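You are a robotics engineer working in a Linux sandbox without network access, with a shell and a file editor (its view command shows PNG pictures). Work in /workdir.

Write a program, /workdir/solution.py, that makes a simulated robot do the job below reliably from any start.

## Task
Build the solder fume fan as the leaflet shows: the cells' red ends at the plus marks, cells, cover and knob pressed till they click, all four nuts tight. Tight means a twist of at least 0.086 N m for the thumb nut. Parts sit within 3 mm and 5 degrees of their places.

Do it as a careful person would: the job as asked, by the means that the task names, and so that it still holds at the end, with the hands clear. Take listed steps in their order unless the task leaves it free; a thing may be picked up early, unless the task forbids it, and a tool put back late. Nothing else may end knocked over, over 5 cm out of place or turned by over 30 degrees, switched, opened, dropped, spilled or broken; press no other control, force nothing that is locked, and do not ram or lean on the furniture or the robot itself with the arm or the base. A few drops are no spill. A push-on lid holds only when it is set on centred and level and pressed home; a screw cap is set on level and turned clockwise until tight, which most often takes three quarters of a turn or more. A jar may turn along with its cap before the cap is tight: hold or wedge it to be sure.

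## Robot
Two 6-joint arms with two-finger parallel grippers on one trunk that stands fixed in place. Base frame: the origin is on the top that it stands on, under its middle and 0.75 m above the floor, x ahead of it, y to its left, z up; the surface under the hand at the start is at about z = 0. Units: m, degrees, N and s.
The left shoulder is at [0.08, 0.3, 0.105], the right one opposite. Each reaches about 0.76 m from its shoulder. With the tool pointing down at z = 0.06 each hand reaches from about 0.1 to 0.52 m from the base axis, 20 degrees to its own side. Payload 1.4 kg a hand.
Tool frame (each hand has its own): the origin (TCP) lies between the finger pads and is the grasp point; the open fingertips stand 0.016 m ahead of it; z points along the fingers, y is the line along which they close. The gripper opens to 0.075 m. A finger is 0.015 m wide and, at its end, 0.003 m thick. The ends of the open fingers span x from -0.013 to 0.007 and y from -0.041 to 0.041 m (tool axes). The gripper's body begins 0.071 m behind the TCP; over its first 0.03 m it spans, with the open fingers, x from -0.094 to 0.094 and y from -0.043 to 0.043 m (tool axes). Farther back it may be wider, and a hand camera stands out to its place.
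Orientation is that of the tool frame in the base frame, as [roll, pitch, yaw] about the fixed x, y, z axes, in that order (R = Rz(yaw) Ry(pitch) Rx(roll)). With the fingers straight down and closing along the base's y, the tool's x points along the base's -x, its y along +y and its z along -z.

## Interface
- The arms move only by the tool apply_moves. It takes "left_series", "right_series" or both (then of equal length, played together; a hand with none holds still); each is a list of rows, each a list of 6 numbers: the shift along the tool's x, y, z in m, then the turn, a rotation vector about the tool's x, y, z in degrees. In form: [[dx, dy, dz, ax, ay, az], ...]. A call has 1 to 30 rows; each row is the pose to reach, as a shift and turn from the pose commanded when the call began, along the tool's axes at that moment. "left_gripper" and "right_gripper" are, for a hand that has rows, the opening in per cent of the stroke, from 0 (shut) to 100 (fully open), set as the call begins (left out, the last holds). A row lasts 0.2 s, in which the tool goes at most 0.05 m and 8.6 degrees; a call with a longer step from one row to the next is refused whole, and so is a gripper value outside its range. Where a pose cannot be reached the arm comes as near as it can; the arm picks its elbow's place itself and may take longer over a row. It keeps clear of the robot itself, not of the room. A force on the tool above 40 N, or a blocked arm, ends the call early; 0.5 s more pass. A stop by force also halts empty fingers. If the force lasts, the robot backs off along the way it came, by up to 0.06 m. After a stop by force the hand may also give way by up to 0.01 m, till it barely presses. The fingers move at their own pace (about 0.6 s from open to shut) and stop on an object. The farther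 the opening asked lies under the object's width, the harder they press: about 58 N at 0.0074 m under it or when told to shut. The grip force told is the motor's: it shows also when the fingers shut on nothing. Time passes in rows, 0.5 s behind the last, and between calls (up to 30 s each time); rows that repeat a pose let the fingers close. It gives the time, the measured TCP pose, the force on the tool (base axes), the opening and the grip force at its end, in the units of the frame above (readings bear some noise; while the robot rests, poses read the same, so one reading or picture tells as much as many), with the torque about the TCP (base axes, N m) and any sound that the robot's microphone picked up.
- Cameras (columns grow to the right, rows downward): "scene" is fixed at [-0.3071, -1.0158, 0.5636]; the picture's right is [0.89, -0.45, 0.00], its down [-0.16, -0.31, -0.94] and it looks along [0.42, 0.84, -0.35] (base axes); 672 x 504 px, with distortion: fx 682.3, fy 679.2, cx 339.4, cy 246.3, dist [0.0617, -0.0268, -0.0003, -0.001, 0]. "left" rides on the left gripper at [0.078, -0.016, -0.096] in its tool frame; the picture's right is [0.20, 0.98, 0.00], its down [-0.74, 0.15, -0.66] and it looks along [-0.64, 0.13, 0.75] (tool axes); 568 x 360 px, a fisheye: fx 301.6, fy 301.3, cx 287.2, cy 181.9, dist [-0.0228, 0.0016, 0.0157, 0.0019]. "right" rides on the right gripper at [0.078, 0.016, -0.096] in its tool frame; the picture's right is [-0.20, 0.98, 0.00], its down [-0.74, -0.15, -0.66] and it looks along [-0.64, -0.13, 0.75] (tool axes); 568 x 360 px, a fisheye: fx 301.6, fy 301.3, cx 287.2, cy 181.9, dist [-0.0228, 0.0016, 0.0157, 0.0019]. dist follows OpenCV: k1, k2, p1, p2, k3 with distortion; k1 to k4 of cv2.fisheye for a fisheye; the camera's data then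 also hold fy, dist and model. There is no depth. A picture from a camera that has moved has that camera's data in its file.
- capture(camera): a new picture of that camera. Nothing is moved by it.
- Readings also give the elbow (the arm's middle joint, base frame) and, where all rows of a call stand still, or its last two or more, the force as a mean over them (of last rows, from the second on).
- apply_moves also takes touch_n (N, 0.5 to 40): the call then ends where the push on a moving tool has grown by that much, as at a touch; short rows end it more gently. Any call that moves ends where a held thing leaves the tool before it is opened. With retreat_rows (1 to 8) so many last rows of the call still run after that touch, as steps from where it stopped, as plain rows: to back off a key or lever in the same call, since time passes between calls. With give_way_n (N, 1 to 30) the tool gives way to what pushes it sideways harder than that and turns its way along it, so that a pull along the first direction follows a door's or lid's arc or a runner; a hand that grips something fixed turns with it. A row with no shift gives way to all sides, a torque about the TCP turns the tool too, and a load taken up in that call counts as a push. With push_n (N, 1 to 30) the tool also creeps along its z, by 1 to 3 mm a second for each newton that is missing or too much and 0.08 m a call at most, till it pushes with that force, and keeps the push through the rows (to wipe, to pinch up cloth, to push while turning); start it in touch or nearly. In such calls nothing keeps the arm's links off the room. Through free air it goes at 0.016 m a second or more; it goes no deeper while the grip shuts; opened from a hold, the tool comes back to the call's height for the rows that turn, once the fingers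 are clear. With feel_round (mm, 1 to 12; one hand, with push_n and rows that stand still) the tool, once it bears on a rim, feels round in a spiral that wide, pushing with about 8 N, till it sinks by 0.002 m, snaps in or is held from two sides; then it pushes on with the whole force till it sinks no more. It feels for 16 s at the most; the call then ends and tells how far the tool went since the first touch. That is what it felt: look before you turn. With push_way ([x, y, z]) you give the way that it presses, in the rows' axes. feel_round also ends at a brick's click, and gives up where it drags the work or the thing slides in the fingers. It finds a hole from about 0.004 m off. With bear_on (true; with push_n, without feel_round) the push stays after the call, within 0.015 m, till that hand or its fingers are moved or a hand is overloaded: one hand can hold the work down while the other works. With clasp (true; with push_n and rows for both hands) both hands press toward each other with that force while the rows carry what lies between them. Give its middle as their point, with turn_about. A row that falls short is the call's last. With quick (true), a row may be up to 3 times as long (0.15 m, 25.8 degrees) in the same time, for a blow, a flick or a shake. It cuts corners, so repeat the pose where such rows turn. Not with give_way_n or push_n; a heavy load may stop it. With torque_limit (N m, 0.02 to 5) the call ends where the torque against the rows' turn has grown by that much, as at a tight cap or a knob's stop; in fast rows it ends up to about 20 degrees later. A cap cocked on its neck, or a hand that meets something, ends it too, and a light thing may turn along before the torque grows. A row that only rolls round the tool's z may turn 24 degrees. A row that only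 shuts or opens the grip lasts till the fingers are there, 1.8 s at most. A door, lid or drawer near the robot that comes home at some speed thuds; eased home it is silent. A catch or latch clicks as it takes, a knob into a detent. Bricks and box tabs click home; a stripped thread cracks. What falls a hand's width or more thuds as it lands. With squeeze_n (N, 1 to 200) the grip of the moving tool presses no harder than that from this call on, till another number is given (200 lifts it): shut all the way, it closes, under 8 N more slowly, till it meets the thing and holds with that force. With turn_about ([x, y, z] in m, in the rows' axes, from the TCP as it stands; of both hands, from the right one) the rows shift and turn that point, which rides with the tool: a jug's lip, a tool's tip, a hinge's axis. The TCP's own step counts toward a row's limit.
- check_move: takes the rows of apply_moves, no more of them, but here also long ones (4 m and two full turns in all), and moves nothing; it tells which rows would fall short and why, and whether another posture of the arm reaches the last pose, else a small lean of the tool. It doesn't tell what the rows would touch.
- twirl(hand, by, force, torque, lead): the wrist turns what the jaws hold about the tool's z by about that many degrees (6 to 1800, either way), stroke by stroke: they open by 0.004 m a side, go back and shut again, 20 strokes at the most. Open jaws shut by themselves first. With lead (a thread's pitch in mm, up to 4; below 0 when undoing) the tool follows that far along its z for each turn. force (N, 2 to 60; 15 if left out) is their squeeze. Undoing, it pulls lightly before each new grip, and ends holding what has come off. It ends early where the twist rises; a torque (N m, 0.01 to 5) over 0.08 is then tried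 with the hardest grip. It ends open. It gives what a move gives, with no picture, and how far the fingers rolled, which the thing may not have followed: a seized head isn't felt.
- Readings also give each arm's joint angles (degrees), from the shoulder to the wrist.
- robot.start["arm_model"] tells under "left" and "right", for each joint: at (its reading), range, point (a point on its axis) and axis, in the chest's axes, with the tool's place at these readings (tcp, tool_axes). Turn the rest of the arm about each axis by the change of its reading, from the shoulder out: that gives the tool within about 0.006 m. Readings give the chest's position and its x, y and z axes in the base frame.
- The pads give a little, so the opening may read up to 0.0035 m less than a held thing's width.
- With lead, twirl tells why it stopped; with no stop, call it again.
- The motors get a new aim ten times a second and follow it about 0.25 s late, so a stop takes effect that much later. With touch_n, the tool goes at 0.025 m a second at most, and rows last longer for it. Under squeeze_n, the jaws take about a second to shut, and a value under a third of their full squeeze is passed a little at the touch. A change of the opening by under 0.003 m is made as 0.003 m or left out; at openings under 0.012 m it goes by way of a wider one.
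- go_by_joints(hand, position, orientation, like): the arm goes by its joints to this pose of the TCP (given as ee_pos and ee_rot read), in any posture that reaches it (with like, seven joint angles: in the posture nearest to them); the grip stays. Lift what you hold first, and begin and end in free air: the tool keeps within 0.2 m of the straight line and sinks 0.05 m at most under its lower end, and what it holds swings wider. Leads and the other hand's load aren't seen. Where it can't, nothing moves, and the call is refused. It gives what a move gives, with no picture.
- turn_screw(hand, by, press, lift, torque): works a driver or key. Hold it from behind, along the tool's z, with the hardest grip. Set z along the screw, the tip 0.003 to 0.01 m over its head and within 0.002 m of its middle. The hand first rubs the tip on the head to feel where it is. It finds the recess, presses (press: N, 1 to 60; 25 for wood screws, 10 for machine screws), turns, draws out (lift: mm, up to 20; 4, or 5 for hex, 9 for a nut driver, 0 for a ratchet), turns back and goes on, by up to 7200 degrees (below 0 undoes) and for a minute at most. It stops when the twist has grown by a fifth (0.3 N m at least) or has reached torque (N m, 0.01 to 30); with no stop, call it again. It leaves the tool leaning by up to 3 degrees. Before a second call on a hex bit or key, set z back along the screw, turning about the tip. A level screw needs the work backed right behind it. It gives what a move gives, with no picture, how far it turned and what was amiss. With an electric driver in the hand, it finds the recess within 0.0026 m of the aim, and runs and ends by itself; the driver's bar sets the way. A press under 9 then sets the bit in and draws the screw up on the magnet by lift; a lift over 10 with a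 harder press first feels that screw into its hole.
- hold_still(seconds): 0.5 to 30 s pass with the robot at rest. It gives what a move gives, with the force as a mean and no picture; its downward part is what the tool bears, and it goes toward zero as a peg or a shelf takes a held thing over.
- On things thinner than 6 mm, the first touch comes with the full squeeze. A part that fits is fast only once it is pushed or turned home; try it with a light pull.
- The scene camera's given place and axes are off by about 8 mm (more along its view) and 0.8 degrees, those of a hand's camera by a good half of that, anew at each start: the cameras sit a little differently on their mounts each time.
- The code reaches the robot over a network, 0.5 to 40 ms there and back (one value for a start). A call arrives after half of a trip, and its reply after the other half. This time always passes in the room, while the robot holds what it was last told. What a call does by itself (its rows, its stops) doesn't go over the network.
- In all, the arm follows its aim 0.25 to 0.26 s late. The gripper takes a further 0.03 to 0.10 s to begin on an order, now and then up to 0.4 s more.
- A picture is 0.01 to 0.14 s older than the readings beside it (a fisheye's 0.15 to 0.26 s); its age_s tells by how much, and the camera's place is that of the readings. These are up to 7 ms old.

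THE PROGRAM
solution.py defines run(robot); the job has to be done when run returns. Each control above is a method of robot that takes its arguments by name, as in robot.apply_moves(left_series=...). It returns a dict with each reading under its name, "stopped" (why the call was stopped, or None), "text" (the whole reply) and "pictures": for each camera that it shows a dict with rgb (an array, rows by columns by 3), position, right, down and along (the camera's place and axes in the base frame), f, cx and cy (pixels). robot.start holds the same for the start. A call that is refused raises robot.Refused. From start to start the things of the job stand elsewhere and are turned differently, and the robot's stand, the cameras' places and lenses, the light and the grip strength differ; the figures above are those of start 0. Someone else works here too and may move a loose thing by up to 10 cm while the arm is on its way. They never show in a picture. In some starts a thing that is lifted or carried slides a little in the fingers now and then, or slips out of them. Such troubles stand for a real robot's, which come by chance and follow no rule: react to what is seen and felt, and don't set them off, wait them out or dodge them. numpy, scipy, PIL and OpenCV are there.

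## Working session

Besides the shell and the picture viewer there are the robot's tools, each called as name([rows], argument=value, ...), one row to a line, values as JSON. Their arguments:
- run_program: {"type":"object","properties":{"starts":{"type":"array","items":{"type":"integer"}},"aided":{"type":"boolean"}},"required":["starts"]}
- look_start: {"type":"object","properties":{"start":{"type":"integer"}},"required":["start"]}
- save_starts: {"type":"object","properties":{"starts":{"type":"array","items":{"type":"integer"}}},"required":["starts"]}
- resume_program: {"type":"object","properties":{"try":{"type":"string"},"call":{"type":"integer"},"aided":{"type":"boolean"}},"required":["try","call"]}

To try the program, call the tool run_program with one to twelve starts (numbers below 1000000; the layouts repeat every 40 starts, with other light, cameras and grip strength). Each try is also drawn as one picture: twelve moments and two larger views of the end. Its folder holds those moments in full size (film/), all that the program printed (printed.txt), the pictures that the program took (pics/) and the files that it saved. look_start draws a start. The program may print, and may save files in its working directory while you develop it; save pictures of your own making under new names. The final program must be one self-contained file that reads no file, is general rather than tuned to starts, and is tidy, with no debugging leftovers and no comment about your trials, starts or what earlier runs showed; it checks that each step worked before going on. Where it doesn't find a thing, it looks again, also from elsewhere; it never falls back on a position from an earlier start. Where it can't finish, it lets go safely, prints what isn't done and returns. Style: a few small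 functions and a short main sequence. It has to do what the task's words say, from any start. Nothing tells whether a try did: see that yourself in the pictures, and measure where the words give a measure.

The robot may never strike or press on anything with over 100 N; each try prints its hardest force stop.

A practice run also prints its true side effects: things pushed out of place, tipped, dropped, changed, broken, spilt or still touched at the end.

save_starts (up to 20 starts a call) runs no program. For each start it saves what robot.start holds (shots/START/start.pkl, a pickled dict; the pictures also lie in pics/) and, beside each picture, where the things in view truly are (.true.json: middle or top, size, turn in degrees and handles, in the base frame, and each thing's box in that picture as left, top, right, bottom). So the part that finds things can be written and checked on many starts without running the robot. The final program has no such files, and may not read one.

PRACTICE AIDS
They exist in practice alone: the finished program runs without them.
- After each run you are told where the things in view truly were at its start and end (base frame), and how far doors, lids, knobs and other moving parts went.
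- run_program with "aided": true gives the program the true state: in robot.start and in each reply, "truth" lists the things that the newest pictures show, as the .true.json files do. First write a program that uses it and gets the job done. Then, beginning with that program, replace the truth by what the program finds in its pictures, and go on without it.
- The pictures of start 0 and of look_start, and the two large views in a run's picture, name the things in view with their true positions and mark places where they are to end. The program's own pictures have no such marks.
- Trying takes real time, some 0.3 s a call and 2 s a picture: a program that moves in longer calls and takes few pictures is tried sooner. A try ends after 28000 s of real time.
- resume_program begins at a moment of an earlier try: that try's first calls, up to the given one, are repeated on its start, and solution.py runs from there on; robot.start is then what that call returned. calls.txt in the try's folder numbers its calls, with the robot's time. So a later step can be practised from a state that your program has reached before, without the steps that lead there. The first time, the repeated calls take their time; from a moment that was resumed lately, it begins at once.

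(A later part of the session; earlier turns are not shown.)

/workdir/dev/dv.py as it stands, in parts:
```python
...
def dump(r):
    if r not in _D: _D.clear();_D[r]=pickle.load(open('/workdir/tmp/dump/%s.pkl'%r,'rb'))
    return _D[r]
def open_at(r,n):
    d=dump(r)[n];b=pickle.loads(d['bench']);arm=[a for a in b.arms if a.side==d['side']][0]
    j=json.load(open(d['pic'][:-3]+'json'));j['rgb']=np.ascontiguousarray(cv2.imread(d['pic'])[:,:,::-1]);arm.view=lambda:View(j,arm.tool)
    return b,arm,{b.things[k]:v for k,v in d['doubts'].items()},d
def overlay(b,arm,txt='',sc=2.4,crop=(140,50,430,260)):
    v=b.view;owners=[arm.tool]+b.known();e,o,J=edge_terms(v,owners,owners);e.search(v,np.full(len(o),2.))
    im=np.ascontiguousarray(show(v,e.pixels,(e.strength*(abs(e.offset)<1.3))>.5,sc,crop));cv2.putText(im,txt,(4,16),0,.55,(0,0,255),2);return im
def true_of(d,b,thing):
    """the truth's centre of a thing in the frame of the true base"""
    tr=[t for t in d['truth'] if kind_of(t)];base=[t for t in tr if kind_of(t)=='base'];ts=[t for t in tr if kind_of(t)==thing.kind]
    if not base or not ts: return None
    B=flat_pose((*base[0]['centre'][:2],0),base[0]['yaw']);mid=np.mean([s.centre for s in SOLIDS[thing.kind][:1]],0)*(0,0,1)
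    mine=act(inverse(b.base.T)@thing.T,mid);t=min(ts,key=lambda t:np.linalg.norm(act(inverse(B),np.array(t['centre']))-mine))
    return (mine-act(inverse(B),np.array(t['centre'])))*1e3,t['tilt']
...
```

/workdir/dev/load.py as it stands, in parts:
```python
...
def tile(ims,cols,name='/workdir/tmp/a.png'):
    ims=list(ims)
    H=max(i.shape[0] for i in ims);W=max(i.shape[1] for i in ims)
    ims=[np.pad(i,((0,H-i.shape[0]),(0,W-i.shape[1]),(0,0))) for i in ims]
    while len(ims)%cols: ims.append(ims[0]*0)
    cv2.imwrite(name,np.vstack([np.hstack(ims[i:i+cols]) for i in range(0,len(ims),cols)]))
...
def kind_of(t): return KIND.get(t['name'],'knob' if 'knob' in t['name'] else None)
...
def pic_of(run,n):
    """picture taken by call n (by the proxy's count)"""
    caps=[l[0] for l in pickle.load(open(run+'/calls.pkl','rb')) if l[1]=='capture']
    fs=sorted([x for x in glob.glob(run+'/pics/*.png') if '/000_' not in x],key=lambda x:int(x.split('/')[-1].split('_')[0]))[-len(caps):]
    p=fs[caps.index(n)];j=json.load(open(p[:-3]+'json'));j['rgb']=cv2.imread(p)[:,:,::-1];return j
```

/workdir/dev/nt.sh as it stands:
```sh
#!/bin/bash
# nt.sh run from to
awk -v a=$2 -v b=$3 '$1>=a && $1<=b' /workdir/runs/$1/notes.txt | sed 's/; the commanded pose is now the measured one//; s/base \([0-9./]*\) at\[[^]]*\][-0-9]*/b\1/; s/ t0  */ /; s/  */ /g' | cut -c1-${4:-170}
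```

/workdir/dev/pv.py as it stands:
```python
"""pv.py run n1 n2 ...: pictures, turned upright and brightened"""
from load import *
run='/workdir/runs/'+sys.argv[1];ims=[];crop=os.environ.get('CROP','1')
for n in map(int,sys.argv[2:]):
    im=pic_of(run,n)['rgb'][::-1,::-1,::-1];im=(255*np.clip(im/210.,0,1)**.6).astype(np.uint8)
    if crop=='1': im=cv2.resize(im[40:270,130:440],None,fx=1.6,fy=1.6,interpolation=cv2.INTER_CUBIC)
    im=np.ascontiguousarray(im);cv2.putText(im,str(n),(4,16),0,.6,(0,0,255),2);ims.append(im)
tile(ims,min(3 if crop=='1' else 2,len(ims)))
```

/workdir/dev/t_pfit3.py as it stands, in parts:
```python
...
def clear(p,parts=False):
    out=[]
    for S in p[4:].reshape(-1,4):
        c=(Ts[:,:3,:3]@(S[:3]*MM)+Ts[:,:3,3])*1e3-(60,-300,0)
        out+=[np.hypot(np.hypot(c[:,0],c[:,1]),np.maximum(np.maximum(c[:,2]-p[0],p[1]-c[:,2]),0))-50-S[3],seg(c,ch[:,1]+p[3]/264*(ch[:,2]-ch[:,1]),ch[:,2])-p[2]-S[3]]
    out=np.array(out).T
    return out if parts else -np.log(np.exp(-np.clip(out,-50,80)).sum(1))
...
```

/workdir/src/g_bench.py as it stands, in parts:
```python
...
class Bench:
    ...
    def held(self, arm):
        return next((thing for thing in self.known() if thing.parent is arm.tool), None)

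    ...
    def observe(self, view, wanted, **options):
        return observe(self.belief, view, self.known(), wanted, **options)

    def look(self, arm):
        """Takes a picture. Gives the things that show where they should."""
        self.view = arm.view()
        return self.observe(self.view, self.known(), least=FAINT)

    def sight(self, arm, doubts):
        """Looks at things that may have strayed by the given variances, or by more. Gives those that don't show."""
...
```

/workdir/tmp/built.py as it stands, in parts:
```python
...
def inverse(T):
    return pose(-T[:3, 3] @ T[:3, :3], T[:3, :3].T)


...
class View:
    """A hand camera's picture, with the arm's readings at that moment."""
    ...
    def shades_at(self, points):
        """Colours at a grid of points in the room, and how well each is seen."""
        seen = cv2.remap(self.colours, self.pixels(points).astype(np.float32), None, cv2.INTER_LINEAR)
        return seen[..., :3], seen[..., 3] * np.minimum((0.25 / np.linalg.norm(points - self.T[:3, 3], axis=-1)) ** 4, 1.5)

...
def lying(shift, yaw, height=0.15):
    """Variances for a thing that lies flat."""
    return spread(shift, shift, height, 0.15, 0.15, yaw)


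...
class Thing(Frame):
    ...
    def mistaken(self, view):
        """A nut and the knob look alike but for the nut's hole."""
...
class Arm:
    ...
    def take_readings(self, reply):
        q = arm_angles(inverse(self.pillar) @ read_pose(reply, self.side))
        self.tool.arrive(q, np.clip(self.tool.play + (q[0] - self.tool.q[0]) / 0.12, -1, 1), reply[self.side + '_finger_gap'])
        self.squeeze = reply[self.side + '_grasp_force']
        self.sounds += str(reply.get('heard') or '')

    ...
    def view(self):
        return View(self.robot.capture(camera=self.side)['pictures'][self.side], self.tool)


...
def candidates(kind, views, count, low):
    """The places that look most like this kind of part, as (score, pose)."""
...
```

```bash
cd /workdir/dev; cat ../tmp/rp.log | tail -3; cat > t_slide.py <<'E'
from dv import *
import multiprocessing as mp
def one(r):
    D=dump(r);out=[];seq=[]
    def flush():
        if len(seq)>1:
            tr=np.array([s[2] for s in seq]);es=np.array([s[3] for s in seq])
            if np.abs(tr).max()>2.4 or np.abs(es).max()>1.6: out.append('%s %d %s '%(r,seq[0][0],seq[0][1])+' | '.join('%s t%d est%s'%(s[2].round(0).astype(int),s[4],s[3].round(1)) for s in seq[:3]+seq[3:][-1:]))
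            out.append(None)
        seq.clear()
    for n in sorted(D):
        if D[n]['where'] not in('pick','enter','put_aside'): flush();continue
        if len(seq)>4: continue
        b,arm,db,d=open_at(r,n);t=b.held(arm)
        if not t: continue
        b.sight(arm,db);e=true_of(d,b,t)
        if not e: continue
        est=b.belief.x[t.block][:3]*1e3;Rt=(inverse(b.base.T)@arm.tool.T)[:3,:3]
        seq.append((n,t.kind,est-e[0]@Rt,est,e[1]))
    flush();return out
cv2.setNumThreads(1)
runs=[os.path.basename(p)[:-4] for p in sorted(glob.glob('/workdir/tmp/dump/02[79]*.pkl'))]
with mp.Pool(2) as p: R=[x for o in p.map(one,runs,1) for x in o]
print(sum(x is None for x in R),'carries');print('\n'.join(x for x in R if x))
E
time python t_slide.py
```

```text
/workdir/runs/029_start7 289
/workdir/runs/029_start11 114
/workdir/runs/029_start10 205
200 carries
027_start0 45 cell [-1 -2  0] t1 est[-8.2  1.4  8.1] | [-1  0  0] t1 est[-1.7  0.6  1.6] | [-1  0  0] t1 est[-1.3  0.3  1.1] | [-1  0  0] t1 est[-1.4  0.2  1.2]
027_start0 73 cell [ 2 -3 -1] t0 est[-0.2  0.3  0.7] | [ 2  1 -1] t1 est[-0.3  0.3  0.9] | [ 2  0 -1] t1 est[-0.3  0.3  0.9] | [ 1  0 -1] t1 est[-0.2  0.3  0.9]
027_start0 297 fan [ 4 -1 -1] t1 est[ 1.1  0.2 -0.7] | [ 2  0 -1] t1 est[ 1.2  0.2 -0.7] | [ 1  0 -1] t0 est[ 1.2  0.2 -0.7] | [ 2  0 -1] t0 est[ 1.2  0.2 -0.7]
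027_start0 324 frame [-1  3  1] t1 est[-0.5 -0.1  0.3] | [0 0 1] t1 est[-0.5 -0.1  0.2] | [0 0 0] t0 est[-0.4 -0.1  0.2] | [-1  1  1] t0 est[-0.4 -0.1  0.2]
027_start0 357 filter [-1  1 -1] t0 est[-0.4 -0.1 -0.2] | [0 0 0] t1 est[-0.5 -0.  -0.1] | [ 0  0 -1] t2 est[-0.3 -0.  -0.1] | [-1 -1 -1] t9 est[ 5.1 -1.1 -2.7]
027_start0 405 filter [ 1 -1  0] t0 est[-0.7 -0.   0.2] | [0 0 0] t2 est[-0.5 -0.  -0.1] | [-2  0  0] t2 est[ 2.1 -0.2 -0.4] | [-1  0  0] t8 est[ 3.  -0.2 -1.6]
027_start0 449 filter [1 0 0] t0 est[-0.3  0.   0.3] | [1 0 0] t2 est[-0.  -0.  -0.1] | [1 0 0] t2 est[ 0.1 -0.1 -0. ] | [0 0 0] t1 est[ 2.2 -0.8  0. ]
027_start0 545 filter [ 1 -1  0] t0 est[-0.4  0.   0.1] | [0 0 0] t1 est[ 0.1 -0.  -0.4] | [ 0  0 -1] t2 est[ 0.2 -0.1 -0.4] | [ 0  0 -1] t1 est[ 3.3 -0.5 -2.1]
027_start0 590 filter [ 1 -1  0] t0 est[-0.2 -0.1 -0.2] | [ 0  0 -1] t2 est[-0.2 -0.1 -0.1] | [ 0  0 -1] t2 est[ 1.7 -0.2 -0.6] | [0 0 0] t4 est[ 1.3 -0.4 -0.2]
027_start0 681 filter [ 0 -1  0] t1 est[-0.4 -0.   0. ] | [0 0 0] t1 est[-0.2 -0.1 -0. ] | [0 0 0] t1 est[ 0.  -0.2 -0.2] | [-2  0 -1] t9 est[ 5.5 -0.3 -3. ]
027_start0 773 filter [ 1 -1  0] t0 est[-0.2 -0.1  0.2] | [-1  0  0] t1 est[ 0.1 -0.1 -0.1] | [-1  0  0] t2 est[ 0.2 -0.2 -0.1] | [-1  0  0] t7 est[ 8.6 -1.2 -6. ]
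027_start15 49 cell [ 2 -1 -3] t16 est[-0.6 -0.4 -0.8] | [ 1  0 -3] t15 est[-0.6 -0.3 -1.5] | [ 0  0 -3] t15 est[-0.6 -0.3 -1.6] | [ 1 -1 -3] t16 est[-0.5 -0.3 -1.6]
027_start2 69 cell [ 0  2 -1] t1 est[-0.2  0.1 -0.1] | [0 0 0] t1 est[ 0.3 -0.  -1.2] | [-1 -1  0] t2 est[ 0.6 -0.1 -1.9]
027_start2 197 spacer [ 8  0 -2] t89 est[4.5 0.3 2.3] | [ 7  0 -1] t92 est[4.2 0.4 2.8] | [ 7  0 -2] t91 est[4.1 0.5 3. ] | [ 7 -1 -2] t91 est[4.  0.5 3. ]
027_start2 280 spacer [ 5  1 -2] t91 est[0.2 0.  0.7] | [ 2  0 -2] t90 est[-0.2  0.1  0.6] | [ 3  0 -1] t90 est[-0.   0.1  0.6] | [ 2  0 -2] t86 est[ 0.  -0.4  1.5]
027_start24 159 spacer [ 0 -1 -1] t1 est[-0.4  0.1 -0.6] | [-1  0  1] t0 est[0.5 0.  0. ] | [-1  0  4] t0 est[ 1.2 -0.1  1.3] | [-1  0  4] t2 est[ 0.6 -0.1  2.3]
027_start24 359 filter [ 2  1 -1] t0 est[-0.  -0.1 -0.2] | [1 0 2] t1 est[ 0.9 -0.   1.8] | [1 0 2] t1 est[1.4 0.  2. ] | [0 0 2] t1 est[2.5 0.2 1.8]
027_start24 402 filter [ 1  1 -1] t0 est[-0.1  0.   0. ] | [1 0 0] t1 est[-0.1 -0.   0.1] | [0 0 0] t1 est[ 0.7  0.  -0.1] | [0 0 0] t1 est[ 2.8  0.4 -0.9]
027_start24 487 filter [ 1  0 -1] t1 est[0.1 0.  0.1] | [0 0 0] t1 est[0.3 0.1 0.2] | [ 0  0 -1] t0 est[ 1.1  0.1 -0. ] | [0 0 0] t6 est[ 3.7  0.5 -1.6]
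027_start24 529 filter [1 0 2] t1 est[0.9 0.2 1.8] | [1 0 3] t2 est[0.6 0.2 2.4] | [1 0 2] t1 est[1.3 0.2 2.4] | [0 0 3] t5 est[3.3 0.5 1.5]
027_start24 577 filter [ 0  1 -1] t0 est[0.  0.1 0. ] | [1 0 1] t2 est[0.1 0.  0.2] | [ 0  0 -1] t1 est[ 0.9  0.1 -0.1] | [ 0  0 -1] t6 est[ 3.2  0.9 -1.4]
027_start24 628 filter [0 0 0] t0 est[-0.5  0.1 -0. ] | [0 0 0] t1 est[-0.4  0.1  0.1] | [0 0 0] t1 est[-0.1  0.1 -0.1] | [-1  0  0] t4 est[ 1.7  0.4 -0.9]
027_start24 674 filter [1 0 0] t0 est[-0.4  0.   0.3] | [ 0 -1  0] t1 est[-0.2  0.   0.4] | [-1  0  0] t1 est[ 2.4  0.7 -0.9] | [0 0 0] t5 est[ 2.2  0.7 -0.7]
027_start24 758 filter [0 1 0] t0 est[-0.5  0.1  0.1] | [-1 -1  1] t1 est[-0.4  0.2  0.2] | [ 0 -1 -1] t1 est[-0.1  0.3 -0.1] | [-1 -1  0] t3 est[ 1.9  0.5 -0.8]
027_start3 45 cell [-2  1  1] t1 est[-8.1  0.9  7.7] | [-1  1  0] t0 est[-0.8  0.2 -0.2] | [0 1 0] t0 est[-0.6  0.1 -0.4] | [0 1 0] t1 est[-0.7  0.1 -0.3]
027_start3 74 cell [ 1 -1 -1] t0 est[ 0.1  0.3 -0.2] | [ 0  0 -1] t0 est[ 0.8  0.  -1.5] | [1 0 0] t2 est[ 1.  -0.  -2.1]
027_start37 45 cell [-1  0 -1] t1 est[-5.3  0.6  7.1] | [-1  0  0] t4 est[-1.3 -0.2  2.1] | [-1  0  0] t2 est[-1.3 -0.1  2.1] | [-1  0  0] t2 est[-1.2 -0.2  2.1]
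027_start37 272 spacer [ 0  1 -2] t1 est[ 0.8 -0.1  0.4] | [1 0 1] t3 est[ 0.7 -0.2  0.5] | [1 0 1] t3 est[ 0.6 -0.1  0.4]
027_start37 359 filter [0 1 0] t1 est[-0.5  0.1  0.1] | [0 1 0] t1 est[-0.5  0.   0.2] | [0 0 0] t3 est[ 0.3 -0.1  0.4] | [-2  0  0] t7 est[ 4.6 -0.1 -2.1]
027_start37 418 filter [ 0  0 -1] t0 est[-0.3 -0.1  0. ] | [0 0 0] t1 est[-0.  0.  0.] | [1 0 0] t1 est[ 0.2  0.  -0.2] | [0 0 0] t6 est[ 1.3  0.3 -0.4]
027_start37 464 filter [ 1  0 -1] t1 est[-0.1 -0.1 -0. ] | [ 1  0 -1] t1 est[-0.1 -0.1  0.1] | [ 0  0 -1] t1 est[ 0.4  0.  -0.3] | [ 0  0 -1] t7 est[ 1.8  0.7 -0.8]
027_start37 504 filter [-1  0  0] t1 est[-0.8 -0.   0.3] | [0 0 0] t1 est[-0.6  0.   0.5] | [-1  0  0] t1 est[ 1.3  0.9 -1.1] | [-1  0  0] t5 est[ 2.1  1.  -1.4]
027_start37 548 filter [ 0  0 -1] t0 est[-0.4 -0.1  0.3] | [ 0 -1  0] t1 est[ 2.3  1.2 -2.7] | [0 0 0] t1 est[0.3 0.1 0. ] | [-1  0  0] t3 est[ 1.4  0.2 -0.7]
027_start37 633 filter [ 0  0 -1] t0 est[-0.5 -0.   0.1] | [ 0  0 -1] t1 est[ 1.5  0.7 -1.3] | [-1  0 -1] t2 est[ 2.8  1.  -1.5] | [0 0 0] t7 est[ 1.8  0.9 -1.6]
027_start37 676 filter [0 0 0] t0 est[-0.5  0.   0.3] | [0 1 0] t1 est[-0.1  0.  -0.3] | [-1  0  0] t1 est[ 3.5 -0.1 -1.9] | [-1  0  0] t7 est[ 3.5 -0.2 -2.4]
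027_start37 728 filter [ 0 -1  0] t0 est[-0.1  0.   0.1] | [0 0 0] t1 est[-0.1  0.   0.3] | [0 0 0] t1 est[ 0.5  0.  -0. ] | [0 0 0] t3 est[ 1.5  0.2 -0.7]
027_start5 68 cell [-1  2  0] t0 est[-0.1  0.2 -0.1] | [ 0 -1 -1] t0 est[ 0.5  0.  -1.3] | [0 0 0] t2 est[ 0.7 -0.  -1.6]
027_start5 172 spacer [-2 -1  0] t0 est[-0.9 -0.  -0.6] | [-2  0  0] t1 est[-1.  -0.  -0.6] | [-2  0 -1] t1 est[-1.  -0.  -0.5] | [-3  0 -1] t1 est[-1.  -0.1 -0.6]
029_start1 147 spacer [-3  0  1] t4 est[-1.7 -0.1 -0.8] | [-2  0  1] t3 est[-2.  -0.1 -0.3] | [-2  0  0] t3 est[-2.2 -0.1 -0.1]
029_start10 68 cell [ 1  1 -1] t1 est[-0.5  0.1  0. ] | [-1  0  0] t1 est[ 0.1 -0.  -1.2] | [-1  0  0] t2 est[ 0.4 -0.1 -1.7]
029_start10 96 cover [-1 -1  0] t1 est[-1.1  0.1  0.1] | [-8  2 -4] t2 est[-1.2  0.1  0.1] | [-1 -1 -1] t1 est[-1.1  0.1  0.1]
029_start10 762 nut [-3  1  1] t0 est[-6.5  0.5  3. ] | [-4  0  1] t3 est[-6.5  0.5  3. ] | [-3  1  0] t3 est[-6.5  0.6  3. ]
029_start11 77 cell [ 3 -1 -4] t8 est[0. 0. 0.] | [ 2  0 -4] t8 est[ 0.6  0.3 -3. ]
029_start11 257 spacer [ 0  0 -1] t14 est[-0.9  0.1 -0.4] | [-1  0 -1] t14 est[-2.9  0.7  1. ] | [-1  0 -1] t14 est[-2.9  0.7  1.1] | [ 0 -1  0] t4 est[-2.1  0.3  2.1]
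029_start4 49 cell [-1 -1  0] t1 est[-8.9  0.7  7.6] | [-1  0  1] t2 est[ 0.2 -0.2 -1.7] | [-1  0  0] t2 est[ 0.1 -0.2 -1.6] | [-1  0  0] t2 est[ 0.  -0.2 -1.5]
029_start4 238 spacer [-1  1 -2] t16 est[-1.3  0.  -0.8] | [ 0  0 -1] t15 est[-1.4  0.1 -0.9] | [ 0  0 -2] t15 est[-1.3  0.1 -1. ] | [-1  0 -2] t2 est[-1.5  0.2 -1.3]
029_start4 320 filter [ 1 -1  0] t1 est[ 0.1 -0.  -0.4] | [0 0 0] t1 est[ 2.7  1.2 -2.9] | [ 0  0 -1] t1 est[ 2.6  1.2 -2.9] | [0 0 0] t0 est[ 2.6  1.2 -2.8]
029_start6 45 cell [-1  2  0] t1 est[-7.8  1.2  7.7] | [0 1 0] t1 est[-0.2 -0.1 -1. ] | [0 1 0] t2 est[-0.4 -0.1 -0.8]
029_start6 194 spacer [ 3 -1  0] t0 est[ 0.2  0.1 -0.2] | [ 1  0 -1] t1 est[ 0.3  0.1 -0.3] | [ 1  1 -1] t1 est[ 0.3  0.1 -0.4] | [1 0 0] t1 est[ 0.3  0.1 -0.4]
029_start7 274 fan [ 0 -3  0] t1 est[-0.2  0.2  0.3] | [2 0 4] t1 est[1.4 0.1 3.7] | [2 0 4] t1 est[1.4 0.1 3.7]
029_start7 482 filter [ 2 -1 -1] t1 est[ 1.9 -0.1  0.3] | [2 0 0] t1 est[ 2.4 -0.  -0. ] | [ 3  0 -1] t1 est[ 2.5  0.  -0.2] | [ 2  0 -1] t1 est[ 2.8  0.1 -0.5]
029_start7 823 nut [-5  3  5] t7 est[-2.5 -0.2  3.9] | [-6  4  4] t7 est[-3.3 -0.4  5.3] | [-5  2  5] t2 est[-3.5 -0.4  5.5] | [-3  2  4] t2 est[-3.8 -0.5  5.7]
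029_start7 959 nut [ 110 -124    8] t0 est[-0.5  0.1  0.1] | [ 6 -3 27] t0 est[-0.2  0.1  0.4]
029_start8 251 fan [ 2  1 -2] t1 est[-0.3 -0.2 -1.7] | [ 0  0 -1] t0 est[-0.1 -0.1 -2. ] | [ 0 -1 -2] t0 est[-0.1 -0.1 -2. ] | [ 0  0 -2] t0 est[-0.1 -0.1 -2. ]
029_start9 47 cell [-1 -1  0] t1 est[-7.1  0.7  7.5] | [0 0 0] t1 est[-1.9  0.2  2. ] | [0 0 0] t1 est[-1.7  0.1  1.7]
real	1m33.213s
user	2m49.702s
sys	0m1.501s
```

```bash
cd /workdir; dev/nt.sh 029_start10 136 222 | head -32; grep -h "find \|found \|inspect" runs/029_start{1,4,6,8,9}/notes.txt | cut -c1-100; cd dev; CROP=0 python pv.py 029_start10 136 139 142 145 2>&1 | tail -1; python - <<'E'
import pickle
log=pickle.load(open('/workdir/runs/029_start10/calls.pkl','rb'))
print([l[0] for l in log if l[1]=='capture' and 134<l[0]<222])
E
```

```text
136 approach l f0.76 knob 0.00/0 at[243.8 -48.2 -0.2]2 LOST 
136 !! Setback: the knob is not where it should be. @try_step,mount,pick,approach,require
136 find knob
139 inspect [244. -48. -0.] False
144 inspect [184. -48. 0.] False
147 inspect [490. -44. 0.] False
157 inspect [532. -54. 0.] False
170 inspect [512. -14. 0.] False
184 inspect [530. 140. 0.] False
189 inspect [544. 394. 0.] False
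191 inspect [532. 114. 0.] False
197 inspect [544. -86. 0.] False
201 inspect [ 518. -244. 0.] False
207 inspect [554. 424. 0.] False
210 !! Setback: no knob was found. @try_step
210 find knob
213 inspect [244. -48. -0.] True
213 found knob at[186.3 -45.9 -0. ]0
213 choose left at[186.3 -45.9 -0. ]0 lean 0 head -75 ideal 3.0
216 approach l f0.74 knob 0.74/43 at[186. -45.8 -0. ]-0 
218 approach l f0.74 knob 0.63/44 at[185.8 -45.8 -0. ]-1 
220 approach l f0.53 knob 0.61/46 at[186.3 -45.5 -0.1]-2 
221 t396 grip 0.0 -> 15.2 60N
174 t0  find spacer
177 t0   inspect [253. 142.   0.] False
182 t0   inspect [302. 220.   0.] True
182 t0  found spacer at[301.9 220.8   0. ]0
ValueError: 145 is not in list
[136, 139, 142, 144, 147, 151, 154, 157, 161, 163, 166, 168, 170, 174, 177, 179, 182, 184, 187, 189, 191, 195, 197, 199, 201, 205, 207, 210, 213, 216, 218, 220]
```

```bash
cd /workdir/dev; cat >> dv.py <<'E'
E
cat > rf.py <<'E'
"""helpers: state of a run's bench at any capture (readings replayed from the nearest earlier dump)"""
from dv import *
def at(r,n):
    D=dump(r);k=max(x for x in D if x<=n);b,arm,db,d=open_at(r,k);b.sight(arm,db);del arm.view
    log=pickle.load(open('/workdir/runs/%s/calls.pkl'%r,'rb'))
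    for m,name,kw,rep in log[k:n]:
        if name=='apply_moves': b.arms['right_series' in kw].take_readings(rep)
    arm=b.arms[log[n-1][2]['camera']=='right'];pic=pic_of('/workdir/runs/'+r,n);pic['rgb']=np.ascontiguousarray(pic['rgb']);arm.view=lambda:View(pic,arm.tool)
    return b,arm
E
python - <<'E'
from rf import *
ims=[]
for n in (139,142,144,213):
    b,arm=at('029_start10',n);t=[x for x in b.things if x.kind=='knob'][0];t.known=False;b.look(arm)
    print(n,[(round(float(s),2),(T[:2,3]*1e3).round()) for s,T in candidates('knob',[b.view],3,0)])
    T=candidates('knob',[b.view],3,0)[0][1];t.put(None,T,lying(3,5));g=b.observe(b.view,[t],least=.1);print(t.T[:3,3]*1e3,b.view.scores[t],t.mistaken(b.view))
    top = np.stack(np.meshgrid(np.arange(-4, 4.1, 0.5), np.arange(-4, 4.1, 0.5), 13.5), -1);br=b.view.shades_at(act(t.T, top[:, :, 0] * MM))[0][..., 0];print(np.median(br)-br.min())
    ims.append(overlay(b,arm,str(n),1.3,None))
tile(ims,2)
E
```

```text
139 [(0.42, array([ 48., 170.])), (0.38, array([162., 190.])), (0.08, array([184., -48.]))]
[ 47.17 171.43   0.01] (np.float64(0.3518668962039995), np.float64(8.473469678036421)) True
0.63337916
142 [(0.62, array([162., 198.])), (0.54, array([184., -48.])), (0.52, array([ 46., 176.]))]
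[162.62 196.88  -0.01] (np.float64(0.8749787496226183), np.float64(32.18465257064835)) True
1.2429514
144 [(0.16, array([190., -46.])), (0.07, array([-120.,  -68.])), (0.04, array([192., -34.]))]
[187.33 -46.07  -0.02] (np.float64(0.7643728088654863), np.float64(38.92426572925162)) False
0.14444923
213 [(0.66, array([186., -46.])), (0.39, array([ 562., -112.])), (0.18, array([ 550., -110.]))]
[186.31 -45.89  -0.01] (np.float64(0.9747336761251669), np.float64(39.57841194815602)) False
0.040070653
```

View /workdir/tmp/a.png

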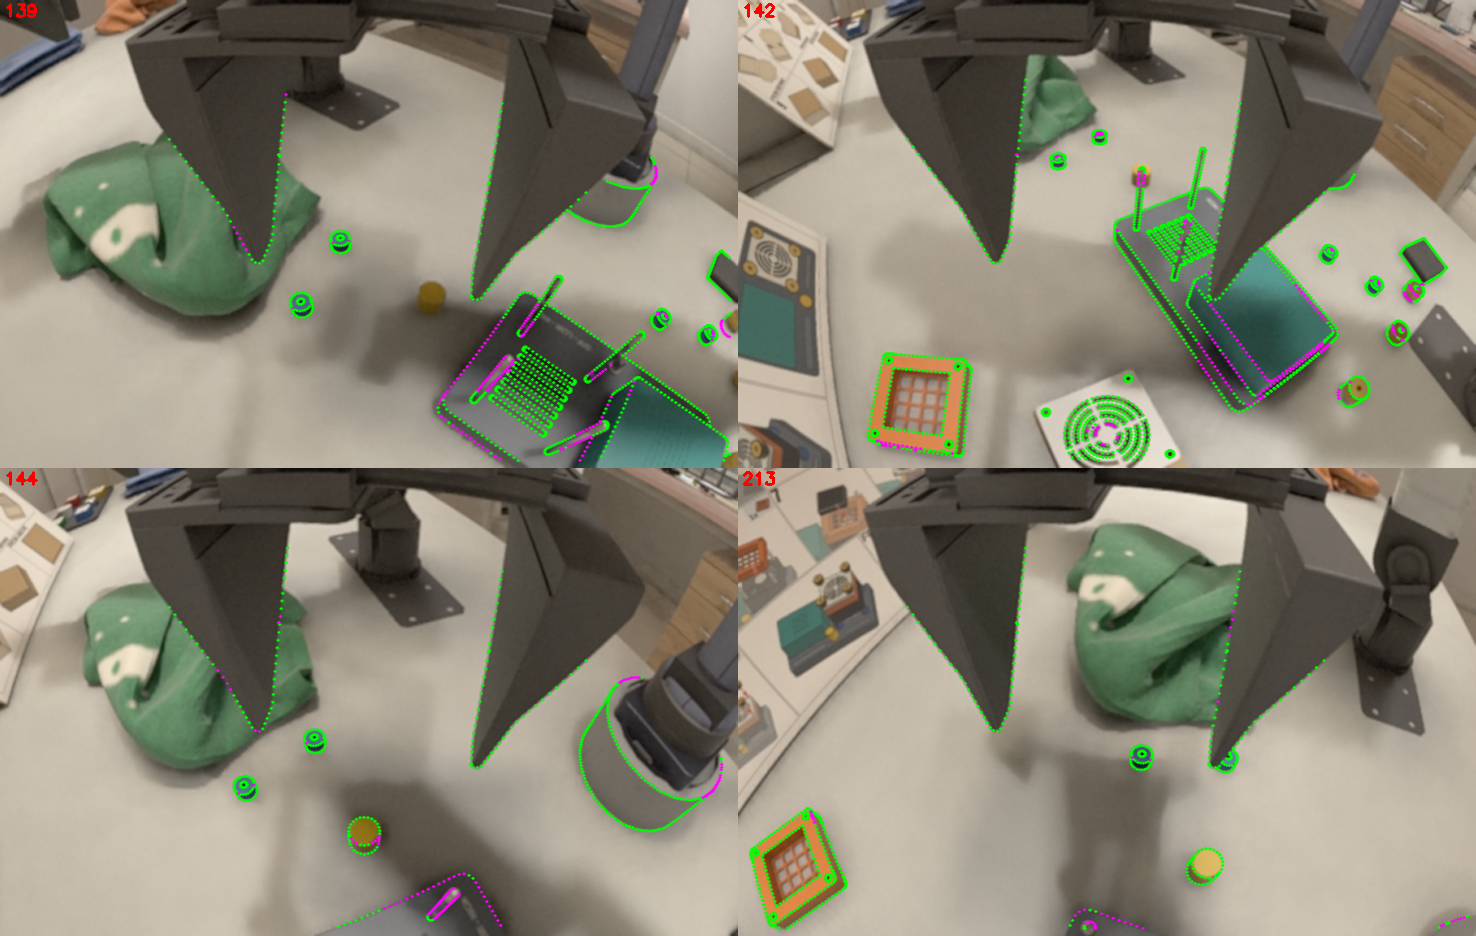

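```bash
cd /workdir/dev; python - <<'E'
from load import *
for r in (4,7,10):
    log=pickle.load(open('/workdir/runs/029_start%d/calls.pkl'%r,'rb'));last=None;lastn=None
    for n,name,kw,rep in log:
        tr=[t for t in rep.get('truth') or [] if kind_of(t)=='base']
        if tr:
            cur=(tr[0]['centre'][:2],tr[0]['yaw'])
            if cur!=last and n<830: print(r,n,cur)
            last=cur
        if 'torque_limit' in kw and rep['stopped'] and n<830:
            s='left' if 'left_series' in kw else 'right';rows=np.array(kw[s+'_series']);print('    stop',n,rep['stopped'][:18],len(rows),'pace %.0f'%np.abs(np.diff(rows[:,5])).max(),rep[s+'_torque'],rep.get('heard'))
E
```

```text
4 1 ([0.252, 0.0], -90.0)
    stop 470 stopped in row 18  28 pace 10 [-0.07, 0.04, -0.09] None
4 508 ([0.253, -0.001], -90.0)
    stop 537 stopped in row 18  28 pace 10 [0.11, 0.16, -0.04] None
4 586 ([0.252, -0.001], -91.0)
    stop 607 stopped in row 17  28 pace 10 [0.0, 0.07, -0.07] None
4 659 ([0.251, -0.001], -91.0)
4 667 ([0.251, -0.002], -91.0)
4 671 ([0.251, -0.002], -90.0)
4 679 ([0.251, -0.003], -90.0)
    stop 684 stopped in row 11  20 pace 15 [-0.07, -0.05, -0.11] None
    stop 693 stopped in row 3 ( 28 pace 10 [0.05, -0.04, -0.09] None
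    stop 702 stopped in row 3 ( 28 pace 10 [0.09, 0.03, 0.02] None
    stop 711 stopped in row 3 ( 28 pace 10 [-0.14, 0.13, -0.05] None
    stop 720 stopped in row 3 ( 28 pace 10 [0.13, 0.02, -0.07] None
7 1 ([0.216, -0.004], -138.0)
7 671 ([0.216, -0.004], -139.0)
7 672 ([0.216, -0.004], -138.0)
7 675 ([0.216, -0.003], -139.0)
    stop 692 stopped in row 17  28 pace 10 [0.06, -0.01, -0.09] None
7 771 ([0.216, -0.003], -138.0)
    stop 772 stopped in row 13  20 pace 15 [-0.04, 0.04, -0.07] None
7 775 ([0.216, -0.004], -138.0)
    stop 776 stopped in row 3 ( 20 pace 15 [0.07, -0.12, -0.15] None
7 779 ([0.216, -0.004], -139.0)
    stop 780 stopped in row 3 ( 20 pace 15 [0.13, 0.05, -0.09] None
    stop 784 stopped in row 2 ( 20 pace 15 [0.04, -0.08, -0.1] None
    stop 788 stopped in row 3 ( 20 pace 15 [-0.03, -0.17, -0.11] None
7 791 ([0.216, -0.004], -138.0)
    stop 792 stopped in row 3 ( 20 pace 15 [-0.13, -0.21, -0.1] None
    stop 796 stopped in row 3 ( 20 pace 15 [0.05, -0.07, -0.1] None
    stop 800 stopped in row 3 ( 20 pace 15 [0.07, -0.12, -0.06] None
    stop 804 stopped in row 3 ( 20 pace 15 [-0.02, -0.1, -0.09] None
    stop 808 stopped in row 3 ( 20 pace 15 [0.03, -0.05, -0.1] None
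7 822 ([0.215, -0.008], -136.0)
7 824 ([0.216, -0.011], -134.0)
7 825 ([0.212, -0.014], -133.0)
7 827 ([0.211, -0.018], -132.0)
7 829 ([0.211, -0.018], -131.0)
10 1 ([0.204, 0.078], -90.0)
    stop 525 stopped in row 23  28 pace 10 [0.17, 0.08, -0.06] None
10 568 ([0.203, 0.078], -90.0)
10 571 ([0.204, 0.078], -90.0)
10 591 ([0.204, 0.077], -90.0)
10 596 ([0.205, 0.077], -90.0)
10 599 ([0.205, 0.077], -91.0)
10 611 ([0.206, 0.077], -91.0)
    stop 612 stopped in row 16  29 pace 10 [-0.08, 0.19, -0.06] None
```

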